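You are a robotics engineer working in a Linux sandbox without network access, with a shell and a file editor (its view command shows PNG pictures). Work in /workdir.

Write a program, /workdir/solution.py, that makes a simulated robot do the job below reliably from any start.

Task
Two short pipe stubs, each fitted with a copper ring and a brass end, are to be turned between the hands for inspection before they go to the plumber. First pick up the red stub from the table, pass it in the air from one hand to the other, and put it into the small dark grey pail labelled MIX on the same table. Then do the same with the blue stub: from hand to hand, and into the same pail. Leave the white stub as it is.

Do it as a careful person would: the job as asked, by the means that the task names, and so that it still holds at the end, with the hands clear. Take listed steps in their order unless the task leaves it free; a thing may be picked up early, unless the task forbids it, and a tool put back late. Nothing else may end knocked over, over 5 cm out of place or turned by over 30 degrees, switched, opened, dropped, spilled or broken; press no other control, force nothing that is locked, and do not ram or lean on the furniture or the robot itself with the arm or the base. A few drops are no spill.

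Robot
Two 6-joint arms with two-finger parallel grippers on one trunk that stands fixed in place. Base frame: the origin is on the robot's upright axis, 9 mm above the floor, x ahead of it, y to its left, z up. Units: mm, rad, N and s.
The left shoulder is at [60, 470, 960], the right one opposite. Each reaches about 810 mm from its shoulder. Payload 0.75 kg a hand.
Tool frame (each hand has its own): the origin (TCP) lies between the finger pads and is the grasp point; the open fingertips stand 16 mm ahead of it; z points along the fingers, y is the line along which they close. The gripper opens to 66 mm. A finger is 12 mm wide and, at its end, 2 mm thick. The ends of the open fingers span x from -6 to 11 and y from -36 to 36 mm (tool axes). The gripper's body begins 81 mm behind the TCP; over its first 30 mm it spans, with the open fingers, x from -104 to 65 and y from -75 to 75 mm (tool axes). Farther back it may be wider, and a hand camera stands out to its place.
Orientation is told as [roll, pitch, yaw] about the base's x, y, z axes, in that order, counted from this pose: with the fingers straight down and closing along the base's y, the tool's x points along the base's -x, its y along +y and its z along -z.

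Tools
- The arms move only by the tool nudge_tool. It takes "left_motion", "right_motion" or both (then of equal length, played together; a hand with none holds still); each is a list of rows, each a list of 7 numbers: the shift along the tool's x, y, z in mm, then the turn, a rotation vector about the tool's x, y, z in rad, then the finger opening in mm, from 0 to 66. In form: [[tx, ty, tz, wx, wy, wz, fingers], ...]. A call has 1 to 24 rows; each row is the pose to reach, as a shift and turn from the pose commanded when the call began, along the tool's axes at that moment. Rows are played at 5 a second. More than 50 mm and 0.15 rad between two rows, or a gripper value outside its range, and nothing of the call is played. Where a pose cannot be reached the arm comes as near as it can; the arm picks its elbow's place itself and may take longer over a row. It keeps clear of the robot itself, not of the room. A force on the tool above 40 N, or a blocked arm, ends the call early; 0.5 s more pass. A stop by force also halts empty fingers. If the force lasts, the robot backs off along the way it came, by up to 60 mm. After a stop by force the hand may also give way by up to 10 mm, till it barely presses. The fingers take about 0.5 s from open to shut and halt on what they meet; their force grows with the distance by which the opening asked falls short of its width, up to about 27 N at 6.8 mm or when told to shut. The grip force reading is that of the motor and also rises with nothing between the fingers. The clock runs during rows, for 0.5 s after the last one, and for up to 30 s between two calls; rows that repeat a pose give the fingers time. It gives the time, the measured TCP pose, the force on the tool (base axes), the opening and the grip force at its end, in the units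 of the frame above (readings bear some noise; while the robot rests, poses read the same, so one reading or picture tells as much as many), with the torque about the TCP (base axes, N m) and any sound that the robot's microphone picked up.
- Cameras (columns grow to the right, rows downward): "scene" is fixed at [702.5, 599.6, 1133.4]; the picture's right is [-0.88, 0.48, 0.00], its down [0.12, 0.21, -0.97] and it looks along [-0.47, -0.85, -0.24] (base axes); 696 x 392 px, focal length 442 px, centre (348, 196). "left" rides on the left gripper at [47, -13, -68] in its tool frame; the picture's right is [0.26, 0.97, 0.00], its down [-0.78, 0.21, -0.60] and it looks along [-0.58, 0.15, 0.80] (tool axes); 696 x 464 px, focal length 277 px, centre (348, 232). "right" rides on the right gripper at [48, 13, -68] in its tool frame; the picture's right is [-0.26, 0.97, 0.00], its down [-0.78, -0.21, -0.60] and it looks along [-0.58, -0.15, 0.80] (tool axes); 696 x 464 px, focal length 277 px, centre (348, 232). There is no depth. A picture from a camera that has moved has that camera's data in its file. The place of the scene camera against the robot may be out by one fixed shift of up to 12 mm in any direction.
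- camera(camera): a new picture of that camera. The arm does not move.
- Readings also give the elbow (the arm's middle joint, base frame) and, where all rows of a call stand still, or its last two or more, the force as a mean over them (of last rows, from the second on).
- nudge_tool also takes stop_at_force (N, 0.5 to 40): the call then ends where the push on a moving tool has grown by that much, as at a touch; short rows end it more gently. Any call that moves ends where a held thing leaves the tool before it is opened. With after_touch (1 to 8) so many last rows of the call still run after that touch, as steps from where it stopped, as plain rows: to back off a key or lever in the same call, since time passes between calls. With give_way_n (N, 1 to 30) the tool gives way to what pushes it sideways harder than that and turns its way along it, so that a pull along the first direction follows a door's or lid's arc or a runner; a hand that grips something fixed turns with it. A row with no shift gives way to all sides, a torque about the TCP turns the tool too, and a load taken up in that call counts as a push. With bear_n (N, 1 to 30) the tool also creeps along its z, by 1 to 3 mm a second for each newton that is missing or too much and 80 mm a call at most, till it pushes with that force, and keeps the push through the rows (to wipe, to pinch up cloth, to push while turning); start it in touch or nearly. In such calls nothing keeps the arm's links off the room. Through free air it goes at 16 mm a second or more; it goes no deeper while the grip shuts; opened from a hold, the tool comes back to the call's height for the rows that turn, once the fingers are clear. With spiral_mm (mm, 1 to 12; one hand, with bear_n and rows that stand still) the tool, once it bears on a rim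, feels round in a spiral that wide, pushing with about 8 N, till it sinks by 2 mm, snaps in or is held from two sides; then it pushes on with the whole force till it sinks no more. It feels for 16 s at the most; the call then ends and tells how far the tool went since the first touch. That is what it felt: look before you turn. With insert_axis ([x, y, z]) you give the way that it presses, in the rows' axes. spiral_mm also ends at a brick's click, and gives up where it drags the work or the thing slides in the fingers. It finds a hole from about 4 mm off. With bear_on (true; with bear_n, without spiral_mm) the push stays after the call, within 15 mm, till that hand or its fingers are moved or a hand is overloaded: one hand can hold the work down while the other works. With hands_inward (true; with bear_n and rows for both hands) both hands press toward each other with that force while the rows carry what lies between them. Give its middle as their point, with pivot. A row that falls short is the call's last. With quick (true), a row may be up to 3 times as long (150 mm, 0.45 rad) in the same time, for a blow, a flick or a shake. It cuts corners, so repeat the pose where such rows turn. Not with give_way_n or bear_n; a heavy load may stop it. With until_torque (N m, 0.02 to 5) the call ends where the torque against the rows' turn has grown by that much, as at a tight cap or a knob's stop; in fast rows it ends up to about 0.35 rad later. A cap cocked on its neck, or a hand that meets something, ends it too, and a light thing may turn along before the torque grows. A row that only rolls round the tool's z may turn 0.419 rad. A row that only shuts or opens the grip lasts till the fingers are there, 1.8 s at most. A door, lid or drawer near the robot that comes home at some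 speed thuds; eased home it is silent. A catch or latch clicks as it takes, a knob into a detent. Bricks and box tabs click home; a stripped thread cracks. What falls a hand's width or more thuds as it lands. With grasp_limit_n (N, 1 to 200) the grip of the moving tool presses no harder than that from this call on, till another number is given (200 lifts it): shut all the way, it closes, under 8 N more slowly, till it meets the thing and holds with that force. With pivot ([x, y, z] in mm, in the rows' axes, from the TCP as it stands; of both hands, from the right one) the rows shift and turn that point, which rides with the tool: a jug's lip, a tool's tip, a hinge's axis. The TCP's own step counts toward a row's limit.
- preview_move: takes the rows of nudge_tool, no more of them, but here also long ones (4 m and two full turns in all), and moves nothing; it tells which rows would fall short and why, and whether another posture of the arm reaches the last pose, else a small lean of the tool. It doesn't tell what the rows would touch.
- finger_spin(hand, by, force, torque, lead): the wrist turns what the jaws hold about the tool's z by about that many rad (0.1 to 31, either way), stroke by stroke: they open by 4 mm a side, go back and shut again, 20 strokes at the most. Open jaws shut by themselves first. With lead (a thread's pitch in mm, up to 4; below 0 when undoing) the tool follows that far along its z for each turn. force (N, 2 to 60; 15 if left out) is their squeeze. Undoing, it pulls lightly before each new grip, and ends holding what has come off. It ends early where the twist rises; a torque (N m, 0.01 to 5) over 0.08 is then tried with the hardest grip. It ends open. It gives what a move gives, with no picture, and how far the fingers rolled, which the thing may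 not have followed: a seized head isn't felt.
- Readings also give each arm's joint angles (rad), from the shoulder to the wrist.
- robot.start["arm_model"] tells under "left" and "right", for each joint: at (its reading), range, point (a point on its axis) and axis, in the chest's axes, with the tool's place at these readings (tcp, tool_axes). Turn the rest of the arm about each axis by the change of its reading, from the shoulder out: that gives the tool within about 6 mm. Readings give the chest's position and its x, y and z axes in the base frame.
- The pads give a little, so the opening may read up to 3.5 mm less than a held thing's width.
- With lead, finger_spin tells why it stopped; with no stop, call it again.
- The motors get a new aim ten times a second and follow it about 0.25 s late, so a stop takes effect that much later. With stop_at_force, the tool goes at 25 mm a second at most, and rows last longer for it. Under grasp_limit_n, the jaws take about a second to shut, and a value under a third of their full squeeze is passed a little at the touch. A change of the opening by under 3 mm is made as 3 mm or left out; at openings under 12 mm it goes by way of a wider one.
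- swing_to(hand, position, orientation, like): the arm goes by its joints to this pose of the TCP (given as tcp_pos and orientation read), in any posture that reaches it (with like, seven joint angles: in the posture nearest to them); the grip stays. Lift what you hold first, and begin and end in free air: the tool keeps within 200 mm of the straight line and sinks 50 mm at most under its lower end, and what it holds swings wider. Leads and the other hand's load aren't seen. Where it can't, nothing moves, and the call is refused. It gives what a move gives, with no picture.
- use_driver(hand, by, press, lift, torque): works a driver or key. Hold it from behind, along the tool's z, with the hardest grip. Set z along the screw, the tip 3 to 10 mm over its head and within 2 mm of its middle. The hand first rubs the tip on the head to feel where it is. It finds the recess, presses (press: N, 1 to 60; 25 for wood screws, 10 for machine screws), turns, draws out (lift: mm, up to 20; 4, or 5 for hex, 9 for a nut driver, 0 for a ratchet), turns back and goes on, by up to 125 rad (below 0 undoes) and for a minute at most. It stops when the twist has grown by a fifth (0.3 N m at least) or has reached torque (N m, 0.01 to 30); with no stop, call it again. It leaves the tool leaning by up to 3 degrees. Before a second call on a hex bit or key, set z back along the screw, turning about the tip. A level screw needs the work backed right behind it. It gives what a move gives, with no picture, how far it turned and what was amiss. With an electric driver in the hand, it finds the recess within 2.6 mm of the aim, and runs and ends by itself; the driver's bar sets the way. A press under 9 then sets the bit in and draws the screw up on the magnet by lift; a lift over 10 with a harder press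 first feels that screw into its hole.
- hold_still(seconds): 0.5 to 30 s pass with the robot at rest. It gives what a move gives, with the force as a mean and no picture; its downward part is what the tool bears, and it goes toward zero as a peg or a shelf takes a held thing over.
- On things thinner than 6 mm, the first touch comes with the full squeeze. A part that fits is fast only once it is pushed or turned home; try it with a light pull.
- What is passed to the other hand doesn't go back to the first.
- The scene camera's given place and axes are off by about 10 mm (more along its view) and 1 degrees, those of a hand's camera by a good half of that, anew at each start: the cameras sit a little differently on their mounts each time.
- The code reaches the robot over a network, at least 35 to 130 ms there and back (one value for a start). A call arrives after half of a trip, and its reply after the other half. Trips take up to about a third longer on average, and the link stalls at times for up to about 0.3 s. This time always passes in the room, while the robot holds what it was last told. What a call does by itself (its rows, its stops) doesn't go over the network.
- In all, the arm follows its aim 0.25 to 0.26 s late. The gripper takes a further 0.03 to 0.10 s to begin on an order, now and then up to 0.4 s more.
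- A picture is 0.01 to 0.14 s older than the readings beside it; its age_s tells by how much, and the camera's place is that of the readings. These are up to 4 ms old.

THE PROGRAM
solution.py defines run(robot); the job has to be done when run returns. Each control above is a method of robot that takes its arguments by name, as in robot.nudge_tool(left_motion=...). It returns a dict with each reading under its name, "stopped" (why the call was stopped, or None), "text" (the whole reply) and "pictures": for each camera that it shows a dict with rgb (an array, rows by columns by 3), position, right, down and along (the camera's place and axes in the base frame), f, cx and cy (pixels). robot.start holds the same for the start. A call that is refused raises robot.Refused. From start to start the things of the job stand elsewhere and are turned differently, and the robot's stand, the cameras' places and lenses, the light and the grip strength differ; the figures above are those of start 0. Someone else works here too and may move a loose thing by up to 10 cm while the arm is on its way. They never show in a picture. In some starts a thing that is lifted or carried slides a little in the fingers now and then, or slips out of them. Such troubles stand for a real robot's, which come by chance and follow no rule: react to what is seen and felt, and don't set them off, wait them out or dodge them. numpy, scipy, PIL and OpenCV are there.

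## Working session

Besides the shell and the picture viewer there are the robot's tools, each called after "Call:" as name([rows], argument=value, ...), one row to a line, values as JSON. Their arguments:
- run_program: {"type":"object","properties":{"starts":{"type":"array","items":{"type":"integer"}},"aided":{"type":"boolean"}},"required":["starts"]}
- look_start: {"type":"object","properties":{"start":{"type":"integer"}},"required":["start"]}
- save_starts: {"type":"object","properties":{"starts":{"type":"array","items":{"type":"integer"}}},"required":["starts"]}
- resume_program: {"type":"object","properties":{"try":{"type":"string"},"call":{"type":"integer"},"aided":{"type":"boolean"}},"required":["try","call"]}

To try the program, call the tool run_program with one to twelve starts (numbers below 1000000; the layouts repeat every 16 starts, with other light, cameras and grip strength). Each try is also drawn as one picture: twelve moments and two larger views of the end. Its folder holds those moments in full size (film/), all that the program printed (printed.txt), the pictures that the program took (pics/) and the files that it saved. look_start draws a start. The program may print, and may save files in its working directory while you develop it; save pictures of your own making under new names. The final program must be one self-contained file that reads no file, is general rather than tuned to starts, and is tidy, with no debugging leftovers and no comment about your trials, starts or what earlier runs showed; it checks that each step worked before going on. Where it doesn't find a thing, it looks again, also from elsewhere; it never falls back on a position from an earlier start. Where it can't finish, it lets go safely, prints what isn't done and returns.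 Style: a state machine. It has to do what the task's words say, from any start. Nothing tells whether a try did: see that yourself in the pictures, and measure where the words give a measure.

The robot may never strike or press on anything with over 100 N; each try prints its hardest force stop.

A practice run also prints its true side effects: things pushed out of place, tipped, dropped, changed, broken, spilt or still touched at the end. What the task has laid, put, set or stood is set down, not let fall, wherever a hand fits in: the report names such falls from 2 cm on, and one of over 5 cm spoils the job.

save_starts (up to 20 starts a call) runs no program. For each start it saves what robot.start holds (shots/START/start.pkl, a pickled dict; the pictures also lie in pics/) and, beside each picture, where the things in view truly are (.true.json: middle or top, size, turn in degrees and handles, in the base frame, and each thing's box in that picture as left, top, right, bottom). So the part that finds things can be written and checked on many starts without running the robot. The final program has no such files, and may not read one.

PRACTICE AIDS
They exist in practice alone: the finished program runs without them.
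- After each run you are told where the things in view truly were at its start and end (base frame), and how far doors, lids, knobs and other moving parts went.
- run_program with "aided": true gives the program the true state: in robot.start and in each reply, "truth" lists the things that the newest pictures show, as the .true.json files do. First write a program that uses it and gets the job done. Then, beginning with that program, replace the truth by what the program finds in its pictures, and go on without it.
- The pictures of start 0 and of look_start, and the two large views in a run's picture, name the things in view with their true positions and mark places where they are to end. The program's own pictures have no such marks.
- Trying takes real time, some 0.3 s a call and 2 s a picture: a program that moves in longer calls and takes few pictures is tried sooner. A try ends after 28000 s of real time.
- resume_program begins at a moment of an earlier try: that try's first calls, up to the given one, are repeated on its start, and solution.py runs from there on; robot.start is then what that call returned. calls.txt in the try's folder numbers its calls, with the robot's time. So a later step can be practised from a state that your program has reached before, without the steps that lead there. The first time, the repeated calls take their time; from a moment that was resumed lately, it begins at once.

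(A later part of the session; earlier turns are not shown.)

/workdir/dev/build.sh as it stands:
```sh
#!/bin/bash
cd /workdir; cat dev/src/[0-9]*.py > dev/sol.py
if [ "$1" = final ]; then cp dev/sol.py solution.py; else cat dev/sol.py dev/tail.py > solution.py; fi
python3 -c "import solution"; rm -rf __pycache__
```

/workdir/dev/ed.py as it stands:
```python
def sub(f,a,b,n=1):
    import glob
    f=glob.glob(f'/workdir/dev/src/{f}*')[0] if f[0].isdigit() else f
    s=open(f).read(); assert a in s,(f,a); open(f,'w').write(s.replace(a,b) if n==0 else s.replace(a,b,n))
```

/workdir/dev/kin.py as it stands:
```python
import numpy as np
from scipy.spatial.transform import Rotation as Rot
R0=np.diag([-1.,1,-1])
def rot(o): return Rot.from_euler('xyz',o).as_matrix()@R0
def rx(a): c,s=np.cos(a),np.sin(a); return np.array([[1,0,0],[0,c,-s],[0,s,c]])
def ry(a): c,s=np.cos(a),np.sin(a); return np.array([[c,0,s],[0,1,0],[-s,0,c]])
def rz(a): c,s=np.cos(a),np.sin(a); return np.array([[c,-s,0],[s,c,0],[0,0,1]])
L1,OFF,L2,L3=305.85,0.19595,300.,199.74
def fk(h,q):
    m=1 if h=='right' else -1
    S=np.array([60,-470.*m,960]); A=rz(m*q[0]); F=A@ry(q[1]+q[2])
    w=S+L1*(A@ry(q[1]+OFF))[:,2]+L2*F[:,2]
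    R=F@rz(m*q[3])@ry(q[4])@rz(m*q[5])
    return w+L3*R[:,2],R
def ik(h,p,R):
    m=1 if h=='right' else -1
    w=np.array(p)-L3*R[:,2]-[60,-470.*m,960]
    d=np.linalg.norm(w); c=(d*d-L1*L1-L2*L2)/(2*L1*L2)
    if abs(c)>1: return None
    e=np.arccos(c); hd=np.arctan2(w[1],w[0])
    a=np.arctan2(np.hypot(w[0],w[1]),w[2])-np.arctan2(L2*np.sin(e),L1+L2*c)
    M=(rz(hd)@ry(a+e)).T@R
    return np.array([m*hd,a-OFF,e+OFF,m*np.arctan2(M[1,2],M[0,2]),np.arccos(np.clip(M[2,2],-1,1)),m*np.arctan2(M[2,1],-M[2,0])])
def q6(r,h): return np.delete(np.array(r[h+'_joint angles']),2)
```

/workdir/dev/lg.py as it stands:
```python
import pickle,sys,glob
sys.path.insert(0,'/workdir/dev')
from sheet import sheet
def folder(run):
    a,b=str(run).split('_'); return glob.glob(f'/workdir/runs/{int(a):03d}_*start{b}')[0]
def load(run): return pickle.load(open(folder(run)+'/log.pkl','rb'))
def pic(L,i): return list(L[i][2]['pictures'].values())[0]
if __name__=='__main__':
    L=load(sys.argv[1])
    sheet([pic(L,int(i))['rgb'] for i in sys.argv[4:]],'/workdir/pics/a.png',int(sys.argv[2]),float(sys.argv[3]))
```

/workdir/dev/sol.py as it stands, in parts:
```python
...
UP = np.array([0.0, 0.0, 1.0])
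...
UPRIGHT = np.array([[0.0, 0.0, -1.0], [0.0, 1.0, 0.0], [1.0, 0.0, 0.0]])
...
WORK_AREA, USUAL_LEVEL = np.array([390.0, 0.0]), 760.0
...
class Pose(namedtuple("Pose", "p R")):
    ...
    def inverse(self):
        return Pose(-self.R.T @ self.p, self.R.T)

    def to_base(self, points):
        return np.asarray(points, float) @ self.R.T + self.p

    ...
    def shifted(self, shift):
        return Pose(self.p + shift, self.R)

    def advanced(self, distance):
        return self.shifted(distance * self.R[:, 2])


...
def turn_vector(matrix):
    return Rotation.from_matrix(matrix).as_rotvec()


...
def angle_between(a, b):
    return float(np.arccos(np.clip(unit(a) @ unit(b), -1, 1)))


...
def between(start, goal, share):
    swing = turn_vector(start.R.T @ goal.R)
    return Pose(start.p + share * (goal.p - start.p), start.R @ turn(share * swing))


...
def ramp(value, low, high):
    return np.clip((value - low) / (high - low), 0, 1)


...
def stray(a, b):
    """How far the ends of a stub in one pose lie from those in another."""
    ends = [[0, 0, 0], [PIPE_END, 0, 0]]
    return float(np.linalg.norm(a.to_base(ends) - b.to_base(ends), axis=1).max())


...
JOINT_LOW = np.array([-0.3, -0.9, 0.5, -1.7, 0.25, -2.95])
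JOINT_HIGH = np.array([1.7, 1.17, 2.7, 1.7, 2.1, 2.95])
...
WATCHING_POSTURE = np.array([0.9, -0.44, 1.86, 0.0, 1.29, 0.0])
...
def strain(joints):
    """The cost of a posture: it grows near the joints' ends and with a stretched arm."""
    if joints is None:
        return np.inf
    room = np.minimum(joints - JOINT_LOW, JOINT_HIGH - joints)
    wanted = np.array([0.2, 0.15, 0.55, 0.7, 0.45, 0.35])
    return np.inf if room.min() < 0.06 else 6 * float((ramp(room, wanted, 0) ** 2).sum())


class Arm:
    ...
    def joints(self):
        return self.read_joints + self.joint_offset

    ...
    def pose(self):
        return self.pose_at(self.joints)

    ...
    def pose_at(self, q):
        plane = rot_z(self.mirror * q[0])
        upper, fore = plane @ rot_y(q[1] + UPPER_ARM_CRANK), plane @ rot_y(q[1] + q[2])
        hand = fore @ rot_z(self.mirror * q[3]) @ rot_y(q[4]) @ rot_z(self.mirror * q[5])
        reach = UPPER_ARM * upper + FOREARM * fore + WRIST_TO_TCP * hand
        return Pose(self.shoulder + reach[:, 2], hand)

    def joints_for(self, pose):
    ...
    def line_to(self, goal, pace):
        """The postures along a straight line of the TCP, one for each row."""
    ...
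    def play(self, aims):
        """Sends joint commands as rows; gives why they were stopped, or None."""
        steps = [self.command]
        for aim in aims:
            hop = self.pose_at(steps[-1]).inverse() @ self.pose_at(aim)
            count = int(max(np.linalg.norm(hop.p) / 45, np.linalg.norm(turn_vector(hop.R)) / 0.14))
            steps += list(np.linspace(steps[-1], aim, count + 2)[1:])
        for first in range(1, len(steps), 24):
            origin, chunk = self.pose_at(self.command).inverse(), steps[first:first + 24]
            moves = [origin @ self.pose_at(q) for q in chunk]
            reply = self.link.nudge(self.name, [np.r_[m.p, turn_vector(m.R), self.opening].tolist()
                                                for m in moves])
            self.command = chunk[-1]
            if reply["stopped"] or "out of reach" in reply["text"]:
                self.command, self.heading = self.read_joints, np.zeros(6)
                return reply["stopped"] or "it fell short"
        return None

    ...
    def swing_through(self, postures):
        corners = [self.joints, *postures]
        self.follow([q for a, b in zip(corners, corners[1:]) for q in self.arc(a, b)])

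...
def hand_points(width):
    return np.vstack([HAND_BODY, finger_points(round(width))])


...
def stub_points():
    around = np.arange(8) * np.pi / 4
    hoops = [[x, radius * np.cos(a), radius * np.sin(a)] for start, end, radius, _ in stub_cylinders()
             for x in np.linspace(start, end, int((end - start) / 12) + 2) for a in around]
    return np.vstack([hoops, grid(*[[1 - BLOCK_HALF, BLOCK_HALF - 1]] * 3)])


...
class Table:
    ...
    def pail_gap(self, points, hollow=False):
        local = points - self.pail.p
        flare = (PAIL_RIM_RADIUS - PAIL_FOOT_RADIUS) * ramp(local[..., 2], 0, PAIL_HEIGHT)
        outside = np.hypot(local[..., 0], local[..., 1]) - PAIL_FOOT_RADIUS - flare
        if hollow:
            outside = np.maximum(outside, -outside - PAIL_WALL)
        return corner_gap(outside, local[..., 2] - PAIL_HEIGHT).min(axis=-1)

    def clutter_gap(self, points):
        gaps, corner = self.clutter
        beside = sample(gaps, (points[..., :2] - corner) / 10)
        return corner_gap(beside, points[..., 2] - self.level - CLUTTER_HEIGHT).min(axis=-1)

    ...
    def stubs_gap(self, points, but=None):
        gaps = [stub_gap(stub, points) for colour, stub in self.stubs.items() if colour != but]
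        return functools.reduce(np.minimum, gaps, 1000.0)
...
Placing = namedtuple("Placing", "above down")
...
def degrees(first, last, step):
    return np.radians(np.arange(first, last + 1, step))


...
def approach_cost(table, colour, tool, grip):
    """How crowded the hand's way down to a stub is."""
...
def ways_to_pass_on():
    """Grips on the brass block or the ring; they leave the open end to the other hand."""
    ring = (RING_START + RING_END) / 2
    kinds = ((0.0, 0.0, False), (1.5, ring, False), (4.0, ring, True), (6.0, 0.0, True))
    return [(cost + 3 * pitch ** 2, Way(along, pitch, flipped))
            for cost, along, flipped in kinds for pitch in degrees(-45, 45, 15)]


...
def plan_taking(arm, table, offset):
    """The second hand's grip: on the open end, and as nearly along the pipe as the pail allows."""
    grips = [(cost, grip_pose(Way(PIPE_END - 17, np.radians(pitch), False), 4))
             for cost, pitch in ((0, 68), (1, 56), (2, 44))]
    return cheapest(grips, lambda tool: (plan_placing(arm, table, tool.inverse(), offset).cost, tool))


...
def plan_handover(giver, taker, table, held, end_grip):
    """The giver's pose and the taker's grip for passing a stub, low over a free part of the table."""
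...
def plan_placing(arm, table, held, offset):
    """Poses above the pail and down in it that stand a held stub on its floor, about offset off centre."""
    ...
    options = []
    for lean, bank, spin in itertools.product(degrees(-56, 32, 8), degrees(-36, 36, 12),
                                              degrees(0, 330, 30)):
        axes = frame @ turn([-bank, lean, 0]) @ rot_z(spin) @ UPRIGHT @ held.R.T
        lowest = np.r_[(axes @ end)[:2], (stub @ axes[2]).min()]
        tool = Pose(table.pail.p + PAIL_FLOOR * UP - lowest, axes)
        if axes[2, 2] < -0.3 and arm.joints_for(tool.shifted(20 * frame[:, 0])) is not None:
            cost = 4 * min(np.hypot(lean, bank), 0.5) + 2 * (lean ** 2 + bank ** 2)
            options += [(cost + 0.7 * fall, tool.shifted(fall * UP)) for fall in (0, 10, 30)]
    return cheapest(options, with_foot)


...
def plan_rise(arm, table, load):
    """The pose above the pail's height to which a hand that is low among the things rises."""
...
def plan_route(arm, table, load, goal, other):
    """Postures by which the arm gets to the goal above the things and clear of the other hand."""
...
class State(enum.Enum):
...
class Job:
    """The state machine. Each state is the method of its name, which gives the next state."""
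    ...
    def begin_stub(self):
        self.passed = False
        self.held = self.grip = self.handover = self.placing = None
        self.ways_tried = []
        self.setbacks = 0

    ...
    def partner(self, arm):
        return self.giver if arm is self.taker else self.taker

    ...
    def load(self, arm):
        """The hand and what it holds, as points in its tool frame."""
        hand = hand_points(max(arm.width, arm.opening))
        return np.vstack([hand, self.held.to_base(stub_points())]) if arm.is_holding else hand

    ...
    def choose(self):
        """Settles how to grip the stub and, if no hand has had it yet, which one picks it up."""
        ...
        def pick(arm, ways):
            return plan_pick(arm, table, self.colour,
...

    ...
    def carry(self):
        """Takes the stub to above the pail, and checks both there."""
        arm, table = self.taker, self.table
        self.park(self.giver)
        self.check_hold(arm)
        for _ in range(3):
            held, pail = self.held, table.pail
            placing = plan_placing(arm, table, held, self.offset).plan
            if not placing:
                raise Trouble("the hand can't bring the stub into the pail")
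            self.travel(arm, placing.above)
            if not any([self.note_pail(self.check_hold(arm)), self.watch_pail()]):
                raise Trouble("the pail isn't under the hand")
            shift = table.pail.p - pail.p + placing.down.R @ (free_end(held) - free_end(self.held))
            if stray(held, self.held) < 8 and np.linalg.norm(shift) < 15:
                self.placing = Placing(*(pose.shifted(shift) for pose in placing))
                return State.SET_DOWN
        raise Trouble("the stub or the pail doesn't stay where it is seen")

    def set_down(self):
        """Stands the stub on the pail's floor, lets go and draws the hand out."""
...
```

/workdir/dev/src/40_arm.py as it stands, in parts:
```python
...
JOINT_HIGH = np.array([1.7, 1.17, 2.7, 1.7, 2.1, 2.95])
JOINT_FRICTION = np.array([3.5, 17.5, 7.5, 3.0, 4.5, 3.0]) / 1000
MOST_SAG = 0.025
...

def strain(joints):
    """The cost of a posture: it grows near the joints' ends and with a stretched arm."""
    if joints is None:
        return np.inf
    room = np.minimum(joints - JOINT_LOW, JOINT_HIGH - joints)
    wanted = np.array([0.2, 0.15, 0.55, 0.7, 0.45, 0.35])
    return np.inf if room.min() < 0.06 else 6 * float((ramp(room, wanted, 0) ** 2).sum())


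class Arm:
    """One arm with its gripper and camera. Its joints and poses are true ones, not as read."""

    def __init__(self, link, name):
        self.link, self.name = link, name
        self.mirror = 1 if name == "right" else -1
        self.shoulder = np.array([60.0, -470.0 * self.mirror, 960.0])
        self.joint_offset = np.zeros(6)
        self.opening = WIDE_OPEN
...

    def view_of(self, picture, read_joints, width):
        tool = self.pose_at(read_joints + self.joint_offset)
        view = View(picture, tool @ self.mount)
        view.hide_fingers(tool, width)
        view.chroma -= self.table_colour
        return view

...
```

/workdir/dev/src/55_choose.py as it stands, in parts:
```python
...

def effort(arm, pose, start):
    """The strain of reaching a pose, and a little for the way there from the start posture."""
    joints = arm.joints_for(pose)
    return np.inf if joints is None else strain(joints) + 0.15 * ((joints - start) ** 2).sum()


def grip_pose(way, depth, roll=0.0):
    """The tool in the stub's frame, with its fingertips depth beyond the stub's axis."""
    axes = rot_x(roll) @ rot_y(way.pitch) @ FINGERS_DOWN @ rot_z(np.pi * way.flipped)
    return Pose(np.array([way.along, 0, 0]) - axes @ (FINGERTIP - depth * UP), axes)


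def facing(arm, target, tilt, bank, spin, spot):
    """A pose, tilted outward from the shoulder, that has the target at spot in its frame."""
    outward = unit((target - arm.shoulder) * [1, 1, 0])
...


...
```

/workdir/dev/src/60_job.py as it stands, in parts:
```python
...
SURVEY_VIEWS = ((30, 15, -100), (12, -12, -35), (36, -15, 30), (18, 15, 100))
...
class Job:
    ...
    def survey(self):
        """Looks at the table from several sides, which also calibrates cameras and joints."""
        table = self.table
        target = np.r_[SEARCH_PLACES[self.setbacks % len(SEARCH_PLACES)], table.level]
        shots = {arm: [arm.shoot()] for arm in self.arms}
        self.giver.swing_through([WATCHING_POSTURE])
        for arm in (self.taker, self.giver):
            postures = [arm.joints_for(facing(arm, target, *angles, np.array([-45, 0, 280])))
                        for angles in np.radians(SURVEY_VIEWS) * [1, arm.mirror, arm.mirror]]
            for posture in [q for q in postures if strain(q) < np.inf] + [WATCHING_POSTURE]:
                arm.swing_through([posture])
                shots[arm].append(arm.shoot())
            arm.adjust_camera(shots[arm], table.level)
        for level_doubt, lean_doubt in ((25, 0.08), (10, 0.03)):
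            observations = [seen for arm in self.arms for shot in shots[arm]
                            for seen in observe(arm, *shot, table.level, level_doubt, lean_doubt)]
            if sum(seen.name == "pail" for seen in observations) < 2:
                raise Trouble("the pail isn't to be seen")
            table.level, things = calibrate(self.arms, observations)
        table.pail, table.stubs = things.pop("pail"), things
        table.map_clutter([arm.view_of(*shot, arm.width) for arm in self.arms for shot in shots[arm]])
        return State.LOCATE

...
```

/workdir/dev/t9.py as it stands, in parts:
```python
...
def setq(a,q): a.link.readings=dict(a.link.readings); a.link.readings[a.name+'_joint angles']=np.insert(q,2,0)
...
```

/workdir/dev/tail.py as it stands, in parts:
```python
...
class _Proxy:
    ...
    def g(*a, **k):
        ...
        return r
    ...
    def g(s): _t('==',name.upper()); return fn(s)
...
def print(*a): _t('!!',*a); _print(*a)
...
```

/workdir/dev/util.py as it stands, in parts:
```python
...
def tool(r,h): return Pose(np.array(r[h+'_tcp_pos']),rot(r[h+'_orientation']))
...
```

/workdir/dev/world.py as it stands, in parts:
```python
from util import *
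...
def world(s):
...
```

```bash
cd /workdir/dev; cat > t17.py <<'E'
from util import *
from scipy.optimize import least_squares
np.set_printoptions(precision=3)
D=pickle.load(open('fr.pkl','rb'))
S=[];prev={}
for d in D:
    k=d[:2]; p=prev.get(k); prev[k]=d
    if p is None: continue
    dq=d[2]-p[2]; s=np.sign(dq)*(np.abs(dq)>0.004)
    if s[1] and s[2] and s[1]==np.sign(d[3][1]+0.012) and s[2]==np.sign(d[3][2]): S.append((k,s,d[5][:3],d[4][:3],d[2]))
print(len(S))
sg=np.array([s[1] for s in S]); J=np.array([s[2] for s in S]); F=np.array([s[3] for s in S])
for seven in (0,1):
    JJ=J[:,:,:6+seven]
    def model(x): return np.linalg.solve(JJ@JJ.transpose(0,2,1)+x[6]**2*np.eye(3),(J[:,:,:6]@(sg*x[:6])[...,None]))[...,0]
    r=least_squares(lambda x:(model(x)-F).ravel(),np.r_[-np.ones(6),0.1],loss='soft_l1',f_scale=2); print(r.x,np.percentile(np.abs(r.fun),[50,90]))
M=model(r.x); keys=sorted({s[0] for s in S})
for k in keys:
    m=np.array([s[0]==k for s in S])&(np.linalg.norm(M,axis=1)>14); ra=np.linalg.norm(F[m],axis=1)/np.linalg.norm(M[m],axis=1)
    print(k[0][2:]+k[1][0],np.percentile(ra,[50,100]).round(2),end='; ')
n=np.linalg.norm(M,axis=1); print()
for i in np.argsort(-n)[:24]: print(S[i][0][0],S[i][4][[1,2,4]].round(2),sg[i,[1,2,4]],n[i].round(),np.linalg.norm(F[i]).round())
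E
python3 t17.py
```

```text
542
[-0.161 -2.815 -6.272 -0.896 -0.966 -2.221  0.115] [2.778 7.269]
[-0.416 -2.771 -6.128 -1.893 -0.912 -0.701 -0.106] [2.769 7.242]
5_start0l [0.86 1.38]; 5_start0r [1.1 1.7]; 6_start1l [1.08 1.17]; 6_start1r [0.9  0.91]; 6_start2l [0.96 1.21]; 6_start2r [1.24 1.59]; 6_start3l [1.02 1.25]; 6_start3r [0.86 1.31]; 6_start4l [0.98 1.4 ]; 6_start4r [0.93 1.58]; 6_start5l [1.37 1.39]; 6_start5r [1.06 1.19]; 6_start6l [0.88 0.98]; 6_start6r [0.99 1.63]; 6_start7l [0.93 1.27]; 6_start7r [1.57 2.28]; 6_start8l [0.82 1.19]; 6_start8r [1.1  1.62]; 6_start9l [1.04 1.33]; 6_start9r [1.02 1.95]; 7_start1l [1.24 1.51]; 7_start1r [1.24 1.65]; 7_start10l [0.97 1.2 ]; 7_start10r [1.04 2.16]; 7_start13l [1.22 2.  ]; 7_start13r [1.07 1.81]; 7_start8l [0.75 1.05]; 7_start8r [1.09 1.89]; 
006_start8 [0.56 1.68 0.71] [ 1. -1. -1.] 23.0 10.0
005_start0 [0.62 1.67 0.62] [ 1. -1. -1.] 23.0 15.0
005_start0 [0.68 1.57 0.56] [ 1. -1. -1.] 22.0 14.0
006_start8 [0.4  1.79 0.8 ] [-1.  1.  1.] 22.0 18.0
005_start0 [0.45 1.78 0.71] [-1.  1.  1.] 22.0 17.0
005_start0 [0.65 1.55 0.59] [-1.  1.  1.] 22.0 21.0
006_start9 [0.64 1.7  0.59] [ 1. -1. -1.] 22.0 16.0
006_start2 [0.23 1.94 0.78] [-1.  1.  1.] 22.0 17.0
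006_start3 [0.25 1.88 0.76] [-1.  1.  1.] 22.0 18.0
007_start8 [0.55 1.24 0.59] [ 1. -1. -1.] 22.0 20.0
005_start0 [0.73 1.14 0.8 ] [ 1. -1. -1.] 22.0 15.0
006_start2 [0.32 1.81 0.84] [-1.  1.  1.] 22.0 19.0
007_start13 [0.45 1.46 0.94] [ 1. -1. -1.] 21.0 17.0
006_start9 [0.55 1.74 0.64] [ 1. -1. -1.] 21.0 16.0
007_start10 [0.52 1.14 0.74] [ 1. -1. -1.] 21.0 22.0
006_start7 [0.58 1.01 0.76] [ 1. -1. -1.] 21.0 25.0
007_start10 [0.32 1.5  0.73] [ 1. -1. -1.] 21.0 16.0
006_start7 [1.01 0.65 0.83] [ 1. -1. -1.] 21.0 34.0
007_start1 [0.51 1.28 1.07] [ 1. -1. -1.] 21.0 20.0
006_start9 [0.52 1.73 0.68] [-1.  1.  1.] 21.0 19.0
006_start9 [0.47 1.68 0.95] [ 1. -1. -1.] 21.0 16.0
007_start8 [0.88 0.9  0.82] [ 1. -1. -1.] 21.0 27.0
006_start7 [0.48 1.46 0.8 ] [ 1. -1. -1.] 21.0 18.0
006_start7 [0.96 0.69 0.86] [-1.  1.  1.] 21.0 37.0
```

```bash
cd /workdir/dev; cat > t17b.py <<'E'
exec(open('t17.py').read().split('for seven')[0])
keys=sorted({s[0] for s in S}); ki=np.array([keys.index(s[0]) for s in S]); Q=np.array([s[4] for s in S])
J6=np.array([[d[5] for d in D if d[2] is s[4]][0] for s in S])
for seven in (0,1):
    def model(x):
        JJ=J6[:,:,:6+seven]*np.r_[1,1,1,[x[7]]*3][:,None]
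        return np.linalg.solve(JJ@JJ.transpose(0,2,1)+x[6]**2*np.eye(6),(JJ[:,:,:6]@(sg*x[:6])[...,None]))[:,:3,0]*x[8:][ki,None]
    r=least_squares(lambda x:np.r_[(model(x)-F).ravel(),(x[8:]-1)*10],np.r_[-np.ones(6),0.05,1,np.ones(len(keys))],loss='soft_l1',f_scale=2); print(r.x[:8],np.percentile(np.abs(r.fun),[50,90]))
print([(k[0][2:]+k[1][0],float(v.round(2))) for k,v in zip(keys,r.x[8:])])
M=model(r.x); n=np.linalg.norm(M,axis=1)
for i in np.argsort(-np.linalg.norm(F,axis=1))[:16]: print(S[i][0][0],S[i][4][[1,2,4]].round(2),sg[i,[1,2,4]],n[i].round(),np.linalg.norm(F[i]).round())
E
python3 t17b.py
```

```text
542
[-0.287 -2.751 -1.9    0.002 -0.324 -0.053 -0.036 53.363] [0.927 2.764]
[-0.341 -2.749 -1.899 -0.002 -0.324 -0.043  0.036 35.566] [0.942 2.778]
[('5_start0l', 0.92), ('5_start0r', 1.07), ('6_start1l', 1.06), ('6_start1r', 0.95), ('6_start2l', 1.09), ('6_start2r', 1.1), ('6_start3l', 1.01), ('6_start3r', 0.85), ('6_start4l', 1.04), ('6_start4r', 0.96), ('6_start5l', 0.99), ('6_start5r', 1.08), ('6_start6l', 0.88), ('6_start6r', 0.99), ('6_start7l', 0.89), ('6_start7r', 1.05), ('6_start8l', 0.93), ('6_start8r', 1.0), ('6_start9l', 1.05), ('6_start9r', 1.08), ('7_start1l', 1.05), ('7_start1r', 1.02), ('7_start10l', 0.9), ('7_start10r', 0.98), ('7_start13l', 1.04), ('7_start13r', 0.99), ('7_start8l', 0.91), ('7_start8r', 0.94)]
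006_start7 [0.96 0.69 0.86] [-1.  1.  1.] 33.0 37.0
007_start10 [1.04 0.56 1.04] [ 1. -1.  1.] 37.0 36.0
006_start7 [1.   0.66 0.84] [ 1. -1.  1.] 37.0 35.0
006_start7 [1.01 0.65 0.83] [ 1. -1. -1.] 34.0 34.0
006_start7 [0.91 0.74 0.91] [-1.  1.  1.] 31.0 34.0
006_start9 [0.9  0.79 1.11] [ 1. -1.  1.] 34.0 33.0
006_start7 [0.95 0.71 0.87] [ 1. -1.  1.] 35.0 33.0
006_start7 [0.94 0.74 0.86] [ 1. -1.  1.] 34.0 33.0
006_start2 [0.85 0.82 1.26] [ 1. -1.  1.] 33.0 32.0
007_start10 [0.9  0.8  0.96] [ 1. -1.  1.] 30.0 32.0
005_start0 [0.85 0.96 1.14] [ 1. -1. -1.] 26.0 30.0
006_start7 [0.56 1.05 0.74] [-1.  1. -1.] 26.0 30.0
007_start13 [0.55 1.   0.96] [-1.  1. -1.] 27.0 30.0
007_start10 [0.73 0.91 0.84] [ 1. -1.  1.] 27.0 29.0
006_start7 [0.57 1.05 0.74] [-1.  1. -1.] 26.0 29.0
006_start9 [0.48 1.13 0.92] [-1.  1. -1.] 25.0 29.0
```

```bash
cd /workdir/dev; python3 - <<'E'
from ed import sub
import re
sub('40','''    room = np.minimum(joints - JOINT_LOW, JOINT_HIGH - joints)
    wanted = np.array([0.2, 0.15, 0.55, 0.7, 0.45, 0.35])
    return np.inf if room.min() < 0.06 else 6 * float((ramp(room, wanted, 0) ** 2).sum())
''','''    room = np.minimum(joints - JOINT_LOW, JOINT_HIGH - joints) - [0, 0, 0.2, 0, 0, 0]
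    wanted = np.array([0.2, 0.15, 0.4, 0.7, 0.45, 0.35])
    return np.inf if room.min() < 0.06 else 6 * float((ramp(room, wanted, 0) ** 2).sum())
''')
sub('40','''            count = int(max(np.linalg.norm(hop.p) / 45, np.linalg.norm(turn_vector(hop.R)) / 0.14))
''','''            # Turned fast, a nearly straight elbow reads its own friction as an overload.
            elbow = abs(aim[2] - steps[-1][2]) / np.interp(aim[2], (0.85, 1.3), (0.02, 0.15))
            count = int(max(np.linalg.norm(hop.p) / 45, np.linalg.norm(turn_vector(hop.R)) / 0.14, elbow))
''')
sub('60','''            if stray(held, self.held) < 8 and np.linalg.norm(shift) < 15:
                self.placing = Placing(*(pose.shifted(shift) for pose in placing))
                return State.SET_DOWN
''','''            self.placing = Placing(*(pose.shifted(shift) for pose in placing))
            if (stray(held, self.held) < 8 and np.linalg.norm(shift) < 15
                    and strain(arm.joints_for(self.placing.down)) < np.inf):
                return State.SET_DOWN
''')
E
bash build.sh; cat sol.py - > ../solution.py <<'E'
def run(robot):
    j=Job(robot); j.giver.swing_through([WATCHING_POSTURE]); out=[]
    for a in (j.taker,j.giver):
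        a.swing_through([np.array([0.8,0.5,1.1,0,0.9,0])])
        for q in ([0.8,0.9,0.75,0,1.1,0],[0.8,0.3,1.5,0,0.7,0],[0.8,0.9,0.7,0,1.1,0],[0.8,0.5,1.1,0,0.7,0],[0.85,0.9,0.56,0,1.0,0],[0.8,0.5,1.1,0,0.9,0]):
            try: a.swing_through([np.array(q)])
            except Trouble as t: print(a.name,'stop',a.joints[2])
            out.append(round(np.linalg.norm(j.link.readings[a.name+'_ft_force'])))
        a.swing_through([WATCHING_POSTURE])
    print(out)
E
```

```text
(no output)
```

Call:
run_program(starts=[2], aided=true)

```text
start 2: the program crashed; ended at 27 s after 9 calls; force stops 3, the hardest at 40 N; side effects: none; picture: runs/009_start2/film.png
truly, at the start (base frame, mm): pipe stub with ring middle [416.0, 92.0, 772.0], turned -84.0 degrees; mixing pail middle [496.0, -71.0, 824.0], turned 179.0 degrees; pipe stub with ring middle [361.0, 36.0, 772.0], turned -84.0 degrees; socket case right catch middle [293.0, 289.0, 818.0], turned to 0.0 degrees (shut 0.0, open 80.0); pipe stub with ring middle [396.0, -111.0, 772.0], turned -84.0 degrees; large wrench socket middle [361.0, 289.0, 780.0], turned -87.0 degrees; socket case lid middle [376.0, 376.0, 834.0], turned to -0.0 degrees (shut 0.0, open 100.0); socket case middle [378.0, 376.0, 791.0], turned -84.0 degrees; socket case left catch middle [277.0, 444.0, 818.0], turned to 0.0 degrees (shut 0.0, open 80.0)
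truly, at the end (base frame, mm): pipe stub with ring middle [416.0, 92.0, 772.0], turned -84.0 degrees; mixing pail middle [496.0, -71.0, 824.0], turned 179.0 degrees; pipe stub with ring middle [361.0, 36.0, 772.0], turned -84.0 degrees; pipe stub with ring middle [396.0, -111.0, 772.0], turned -84.0 degrees; socket case right catch middle [293.0, 289.0, 818.0], turned to 0.0 degrees (shut 0.0, open 80.0); socket case lid middle [376.0, 376.0, 834.0], turned to -0.0 degrees (shut 0.0, open 100.0); cotton rag middle [753.0, -41.0, 764.0], its own corners [[632.0, 36.0, 766.0], [673.0, -157.0, 765.0], [867.0, -116.0, 764.0], [827.0, 76.0, 765.0]], 100% lying open; marking case lid middle [730.0, 280.0, 844.0], turned to -0.0 degrees (shut 0.0, open 100.0); socket case left catch middle [277.0, 444.0, 818.0], turned to 0.0 degrees (shut 0.0, open 80.0); marking case middle [729.0, 280.0, 796.0], turned 96.0 degrees; socket case middle [378.0, 376.0, 791.0], turned -84.0 degrees; marking case left catch middle [831.0, 193.0, 828.0], turned to 0.0 degrees (shut 0.0, open 80.0)
truly, parts that move: socket case right catch turns from 0 (shut) to 80 (open) degrees: 0 at the start, 0 to 0 on the way, 0 at the end; socket case lid turns from 0 (shut) to 100 (open) degrees: -0 at the start, -0 to -0 on the way, -0 at the end; socket case left catch turns from 0 (shut) to 80 (open) degrees: 0 at the start, 0 to 0 on the way, 0 at the end; marking case lid turns from 0 (shut) to 100 (open) degrees: -0 at the start, -0 to -0 on the way, -0 at the end; marking case left catch turns from 0 (shut) to 80 (open) degrees: 0 at the start, 0 to 0 on the way, 0 at the end
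right stop 0.73
right stop 0.595
Traceback (most recent call last):
  File "solution.py", line 1762, in run
    a.swing_through([WATCHING_POSTURE])
    ~~~~~~~~~~~~~~~^^^^^^^^^^^^^^^^^^^^
  File "solution.py", line 871, in swing_through
    self.follow([q for a, b in zip(corners, corners[1:]) for q in self.arc(a, b)])
    ~~~~~~~~~~~^^^^^^^^^^^^^^^^^^^^^^^^^^^^^^^^^^^^^^^^^^^^^^^^^^^^^^^^^^^^^^^^^^^
  File "solution.py", line 852, in follow
    raise Trouble(f"the {self.name} hand didn't get through: {stop or 'it is held up'}")
<run_path>.Trouble: the right hand didn't get through: stopped in row 6 (right hand): the force on the tool passed its limit at 40 N (the readings are from after the stop); the commanded pose is now the measured one
```

```bash
cd /workdir/dev; python3 - <<'E'
from ed import sub
import re
s=open('src/40_arm.py').read()
a=s.index('def strain(joints)'); b=s.index('class Arm')
s=s[:a]+s[b:]
s=s.replace('''    def view_of(self''','''    def strain(self, pose, start=None):
        """The cost of a pose: it grows near the joints' ends, and a little with the way from start."""
        q = self.joints_for(pose)
        room = np.zeros(6) if q is None else np.minimum(q - JOINT_LOW - JOINT_RESERVE, JOINT_HIGH - q)
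        if room.min() < 0.06:
            return np.inf
        way = 0 if start is None else ((q - start) ** 2).sum()
        return float(6 * (ramp(room, JOINT_EASE, 0) ** 2).sum() + 0.15 * way)

    def view_of(self''')
s=s.replace('''JOINT_FRICTION =''','''JOINT_EASE = np.array([0.2, 0.15, 0.25, 0.7, 0.45, 0.35])
# A nearly straight elbow reads its own friction as an overload, so it is kept bent and turned slowly.
JOINT_RESERVE = np.array([0, 0, 0.27, 0, 0, 0])
JOINT_FRICTION =''',1)
s=s.replace('''            # Turned fast, a nearly straight elbow reads its own friction as an overload.
''','')
open('src/40_arm.py','w').write(s)
for f in ('src/55_choose.py','src/60_job.py'):
    s=open(f).read()
    if 'def effort' in s:
        a=s.index('def effort'); b=s.index('def grip_pose'); s=s[:a]+s[b:]
    while 'strain(arm.joints_for(' in s:
        a=s.index('strain(arm.joints_for('); i=a+len('strain(arm.joints_for('); d=1; j=i
        while d: d+={'(':1,')':-1}.get(s[j],0); j+=1
        s=s[:a]+'arm.strain('+s[i:j]+s[j+1:]
    s=s.replace('effort(arm, ','arm.strain(')
    open(f,'w').write(s)
sub('60','''            postures = [arm.joints_for(facing(arm, target, *angles, np.array([-45, 0, 280])))
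                        for angles in np.radians(SURVEY_VIEWS) * [1, arm.mirror, arm.mirror]]
            for posture in [q for q in postures if strain(q) < np.inf] + [WATCHING_POSTURE]:
''','''            poses = [facing(arm, target, *angles, np.array([-45, 0, 280]))
                     for angles in np.radians(SURVEY_VIEWS) * [1, arm.mirror, arm.mirror]]
            postures = [arm.joints_for(pose) for pose in poses if arm.strain(pose) < np.inf]
            for posture in (*postures, WATCHING_POSTURE):
''')
sub('60','''np.linalg.norm(shift) < 15
                    and arm.strain(self.placing.down) < np.inf):''','''np.linalg.norm(shift) < 15
                    and (np.linalg.norm(shift) < 3 or arm.strain(self.placing.down) < np.inf)):''')
E
bash build.sh; python3 t9.py 4 7 8 10 15 | grep -v G; python3 - <<'E'
from world import *
(L,R),T=world(0)
for a in (L,R):
  for angles in np.radians(SURVEY_VIEWS) * [1, a.mirror, a.mirror]: print(a.joints_for(facing(a,np.r_[WORK_AREA,760],*angles,np.array([-45,0,280]))).round(2).tolist())
E
```

```text
4
  P 1.8 68 [18. 18.  5.] [ 0.14 -0.  ] gaps hand 16 stub 21 path 16 other 144 [ 1.   0.   0.8 -0. ] 1.04
  P 4.6 68 [-9. -9.  4.] [-0. -0.] gaps hand 9 stub 31 path 9 other 10 [ 1. -0.  1.  0.] 1.13
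7
  P 12.3 44 [9. 9. 4.] [-0.  0.] gaps hand 2 stub 31 path 2 other 121 [ 0.9  0.   0.5 -0. ] 0.96
  P 18.7 56 [-18. -18.  14.] [0. 0.] gaps hand 3 stub 21 path 3 other 16 [ 0.9 -0.   0.8  0. ] 1.08
8
  P 2.7 68 [18. 18.  5.] [0.14 0.  ] gaps hand 14 stub 20 path 14 other 141 [ 0.9  0.   0.8 -0. ] 0.96
  P 6.7 68 [-9. -9.  4.] [0. 0.] gaps hand 8 stub 31 path 8 other 9 [ 0.9 -0.   1.   0. ] 1.06
10
  P 2.5 68 [18. 18.  6.] [0.14 0.  ] gaps hand 16 stub 19 path 16 other 151 [ 0.9  0.   0.8 -0. ] 1.09
  P 4.2 68 [-9. -9.  4.] [0. 0.] gaps hand 8 stub 32 path 8 other 16 [ 0.9 -0.   1.   0. ] 1.22
15
  P 1.9 68 [18. 18.  6.] [ 0.14 -0.  ] gaps hand 16 stub 19 path 16 other 108 [ 1.   0.   0.8 -0. ] 1.03
  P 5.2 68 [-9. -9.  4.] [0. 0.] gaps hand 8 stub 31 path 8 other 9 [ 0.9 -0.   1.   0. ] 1.12
[0.73, 0.02, 1.84, 0.49, 0.89, 1.21]
[1.23, 0.35, 1.27, -0.26, 1.38, 0.94]
[1.33, -0.11, 2.2, -0.76, 0.7, 0.44]
[0.6, 0.41, 1.23, 0.37, 1.32, -2.21]
[0.73, 0.02, 1.84, 0.49, 0.89, 1.21]
[1.23, 0.35, 1.27, -0.26, 1.38, 0.94]
[1.33, -0.11, 2.2, -0.76, 0.7, 0.44]
[0.6, 0.41, 1.23, 0.37, 1.32, -2.21]
```

```bash
cd /workdir/dev; python3 - <<'E'
from ed import sub
sub('55','''            options += [(cost + 0.7 * fall, tool.shifted(fall * UP)) for fall in (0, 10, 30)]
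''','''            options += [(cost + penalty, tool.shifted(short * UP))
                        for short, penalty in ((0, 0), (6, 3), (12, 7), (30, 25))]
''')
E
bash build.sh; cat > mc.py <<'E'
from t9 import *
import copy
rng=np.random.default_rng(int(sys.argv[1])); W={}
for it in range(int(sys.argv[2])):
    s=int(rng.integers(16)) if it>=int(sys.argv[3]) else (7,8,10,15,4,11)[it]
    if s not in W: W[s]=world(s)
    (L,R),T=W[s]; T=copy.deepcopy(T)
    what=rng.choice(['pail','pail','red','blue','white']); d=np.zeros(3)
    while it>=int(sys.argv[3]):
        a=rng.uniform(0,7); d=rng.uniform(45,100)*np.array([np.cos(a),np.sin(a),0]); T2=copy.deepcopy(T)
        if what=='pail': T2.pail=T.pail.shifted(d)
        else: T2.stubs[what]=T.stubs[what].shifted(d)
        P={c:v.to_base(stub_points()) for c,v in T2.stubs.items()}
        if all(T2.pail_gap(p)>12 and T2.stubs_gap(p,but=c)>3 and p[:,0].min()>215 and T2.clutter_gap(p)>3 for c,p in P.items()): T=T2; break
    j=Job.__new__(Job); j.giver,j.taker=j.arms=[L,R]; j.table=T; j.waiting=['red','blue']; out=[]; t0=time.time(); worst=0
    try:
      while j.waiting:
        for a in j.arms: setq(a,WATCHING_POSTURE)
        j.begin_stub(); j.choose(); G,K,g=j.giver,j.taker,j.grip; st=T.stubs[j.colour]
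        ac=approach_cost(T,j.colour,st@g.tool,g); out.append('%s %d/%d%s c%.0f'%(G.name[0],g.way.along,np.degrees(g.way.pitch).round(),'F'*g.way.flipped,ac))
        assert plan_route(G,T,hand_points(66),(st@g.tool).advanced(-g.approach),K),'route1'
        held=g.tool.inverse(); load=np.vstack([hand_points(22),held.to_base(stub_points())]); setq(G,G.joints_for(st@g.tool)); top=plan_rise(G,T,load); assert top,'rise'
        G.line_to(top,11); setq(G,G.joints_for(top)); del T.stubs[j.colour]
        tc,eg=plan_taking(K,T,j.offset); h=plan_handover(G,K,T,held,eg); assert h,'handover'
        assert plan_route(G,T,load,h.giving,K),'route2'; setq(G,G.joints_for(h.giving))
        tp=h.giving@held@h.taking; assert plan_route(K,T,hand_points(66),tp.advanced(-70),G),'route3'; setq(K,K.joints_for(tp.advanced(-70))); K.line_to(tp,11); setq(K,K.joints_for(tp))
        G.line_to(h.giving.advanced(-70),11); setq(G,G.joints_for(h.giving.advanced(-70))); assert plan_route(G,T,hand_points(66),G.pose_at(WATCHING_POSTURE),K),'route4'; setq(G,WATCHING_POSTURE)
        held=h.taking.inverse(); c,p=plan_placing(K,T,held,j.offset); assert p,'placing'; load=np.vstack([hand_points(30),held.to_base(stub_points())])
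        assert plan_route(K,T,load,p.above,G),'route5'; setq(K,K.joints_for(p.above)); K.line_to(p.down,11)
        st=p.down@held; path=np.vstack([between(p.above,p.down,t).to_base(load) for t in np.linspace(0,1,20)])
        out.append('P%.0f fall %.0f lean %.0f gaps %.0f %.0f'%(c,st.to_base(stub_points())[:,2].min()-T.level-5,np.degrees(angle_between(st.R[:,0],UP)),T.pail_gap(path,True),T.stubs_gap(path))); worst=max(worst,c,ac*1.5)
        T.stubs[j.waiting.pop(0)]=Pose(st.to_base([-11,0,0])*[1,1,0]+(T.level+16)*UP,UPRIGHT)
    except (Trouble,AssertionError) as e: out.append('FAIL '+str(e)[:30]); worst=99
    if worst>10 or it<int(sys.argv[3]): print(s,what,d[:2].round(),T.pail.p[:2].round(),*out,'%.0fs'%(time.time()-t0),sep=' | ',flush=True)
E
export OMP_NUM_THREADS=1 OPENBLAS_NUM_THREADS=1; python3 mc.py 1 45 6 > /tmp/m1 2>&1 & OMP_NUM_THREADS=1 OPENBLAS_NUM_THREADS=1 python3 mc.py 2 45 0 > /tmp/m2 2>&1; wait; cat /tmp/m1 /tmp/m2
```

```text
Still running in the background as job /tmp/bash_jobs.1000/85e49fe23e2f (pid 3122).
```

```bash
cat /tmp/m1 /tmp/m2 | sed 's/ | /|/g; s/fall/f/g; s/lean/l/g; s/gaps/g/g'
```

```text
7|red|[0. 0.]|[550.  36.]|l 0/-15 c0|P12 f 12 l 0 g 10 130|l 0/0 c0|P16 f 12 l 0 g 5 16|32s
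8|red|[0. 0.]|[450.  57.]|l 42/15 c0|P3 f 0 l 8 g 14 141|l 0/0 c3|P7 f 0 l 0 g 8 9|16s
10|blue|[0. 0.]|[501.   8.]|l 0/-15 c0|P2 f 0 l 8 g 16 151|l 0/0 c0|P4 f 0 l 0 g 8 16|13s
15|white|[0. 0.]|[490.  13.]|l 0/15 c0|P2 f 0 l 8 g 16 108|l 0/0 c0|P5 f 0 l 0 g 8 9|12s
4|pail|[0. 0.]|[514. -14.]|l 0/0 c0|P2 f 0 l 8 g 16 144|l 0/15 c1|P5 f 0 l 0 g 9 10|18s
11|pail|[0. 0.]|[508. -27.]|l 0/0 c0|P1 f 0 l 8 g 13 147|l 0/15 c0|P3 f 0 l 0 g 9 13|9s
7|blue|[-37.  60.]|[550.  36.]|l 0/-15 c0|P12 f 12 l 0 g 10 130|l 0/0 c0|P16 f 12 l 0 g 5 16|35s
11|pail|[64. 36.]|[572.   9.]|l 0/0 c0|P11 f 12 l 0 g 10 175|l 0/15 c0|P17 f 12 l 0 g 5 9|36s
7|blue|[-13.  86.]|[550.  36.]|l 0/-15 c0|P12 f 12 l 0 g 10 130|l 0/0 c0|P16 f 12 l 0 g 5 16|35s
15|pail|[56. 23.]|[546.  36.]|l 0/0 c0|P10 f 0 l 8 g 5 125|r 0/-15 c0|P7 f 6 l 8 g 10 12|30s
7|white|[  4. -92.]|[550.  36.]|l 0/-15 c0|P12 f 12 l 0 g 10 159|l 0/0 c0|P16 f 12 l 0 g 5 16|35s
12|red|[  9. -63.]|[457.  15.]|r 0/-45 c7|P0 f 0 l 0 g 18 160|r 0/15 c1|P2 f 0 l 8 g 15 14|13s
4|pail|[ 8. 76.]|[522.  62.]|l 0/0 c0|P11 f 12 l 0 g 10 143|r 0/0 c0|P8 f 0 l 20 g 11 12|42s
```

```bash
cd /workdir/dev; python3 - <<'E'
from ed import sub
sub('40','JOINT_EASE = np.array([0.2, 0.15, 0.25,','JOINT_EASE = np.array([0.2, 0.15, 0.31,')
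sub('40','''# A nearly straight elbow reads its own friction as an overload, so it is kept bent and turned slowly.
JOINT_RESERVE = np.array([0, 0, 0.27, 0, 0, 0])
''','''# A nearly straight elbow reads its own friction as an overload, so it is turned slowly and
# kept bent by this much, and by more once the arm has been stopped.
ELBOW_RESERVE, WARY_ELBOW_RESERVE = 0.21, 0.32
''')
sub('40','''        room = np.zeros(6) if q is None else np.minimum(q - JOINT_LOW - JOINT_RESERVE, JOINT_HIGH - q)
''','''        low = JOINT_LOW + [0, 0, self.elbow_reserve, 0, 0, 0]
        room = np.zeros(6) if q is None else np.minimum(q - low, JOINT_HIGH - q)
''')
sub('40','''        self.heading = np.zeros(6)
''','''        self.heading = np.zeros(6)
        self.elbow_reserve = ELBOW_RESERVE
''')
sub('40','''                self.command, self.heading = self.read_joints, np.zeros(6)
''','''                self.command, self.heading = self.read_joints, np.zeros(6)
                if "force" in (reply["stopped"] or ""):
                    self.elbow_reserve = WARY_ELBOW_RESERVE
''')
sub('55','((0, 68), (1, 56), (2, 44))','((0, 68), (2, 56), (4, 44), (10, 30))')
sub('60','''            picking, taking = pick(giver, ways_to_pass_on()), plan_taking(self.partner(giver), table, self.offset)
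            return picking.cost + taking.cost, (giver, picking.plan)
''','''            picking = pick(giver, ways_to_pass_on())
            taking = plan_taking(self.partner(giver), table, self.offset) if picking.plan else picking
            return picking.cost + taking.cost, (giver, picking.plan, taking.plan)
''')
sub('60','giver, self.grip = plan or (self.giver, None)','giver, self.grip, self.end_grip = plan or (self.giver, None, None)')
sub('60','self.held = self.grip = self.handover','self.held = self.grip = self.end_grip = self.handover')
sub('60','''        end_grip = plan_taking(self.taker, self.table, self.offset).plan
''','''        end_grip = self.end_grip or plan_taking(self.taker, self.table, self.offset).plan
''')
sub('60','''            return State.HAND_OFF
        for arm in (self.partner''','''            return State.HAND_OFF
        self.end_grip = None
        for arm in (self.partner''')
E
bash build.sh;  python3 mc.py 1 2 2 | sed 's/ | /|/g; s/fall/f/g; s/lean/l/g; s/gaps/g/g'
```

```text
7|red|[0. 0.]|[550.  36.]|l 0/-15 c0|P10 f 0 l 8 g 5 127|r 0/30 c0|P7 f 6 l 8 g 10 12|38s
8|red|[0. 0.]|[450.  57.]|l 42/15 c0|P2 f 0 l 8 g 14 141|l 0/0 c3|P6 f 0 l 0 g 8 9|16s
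```

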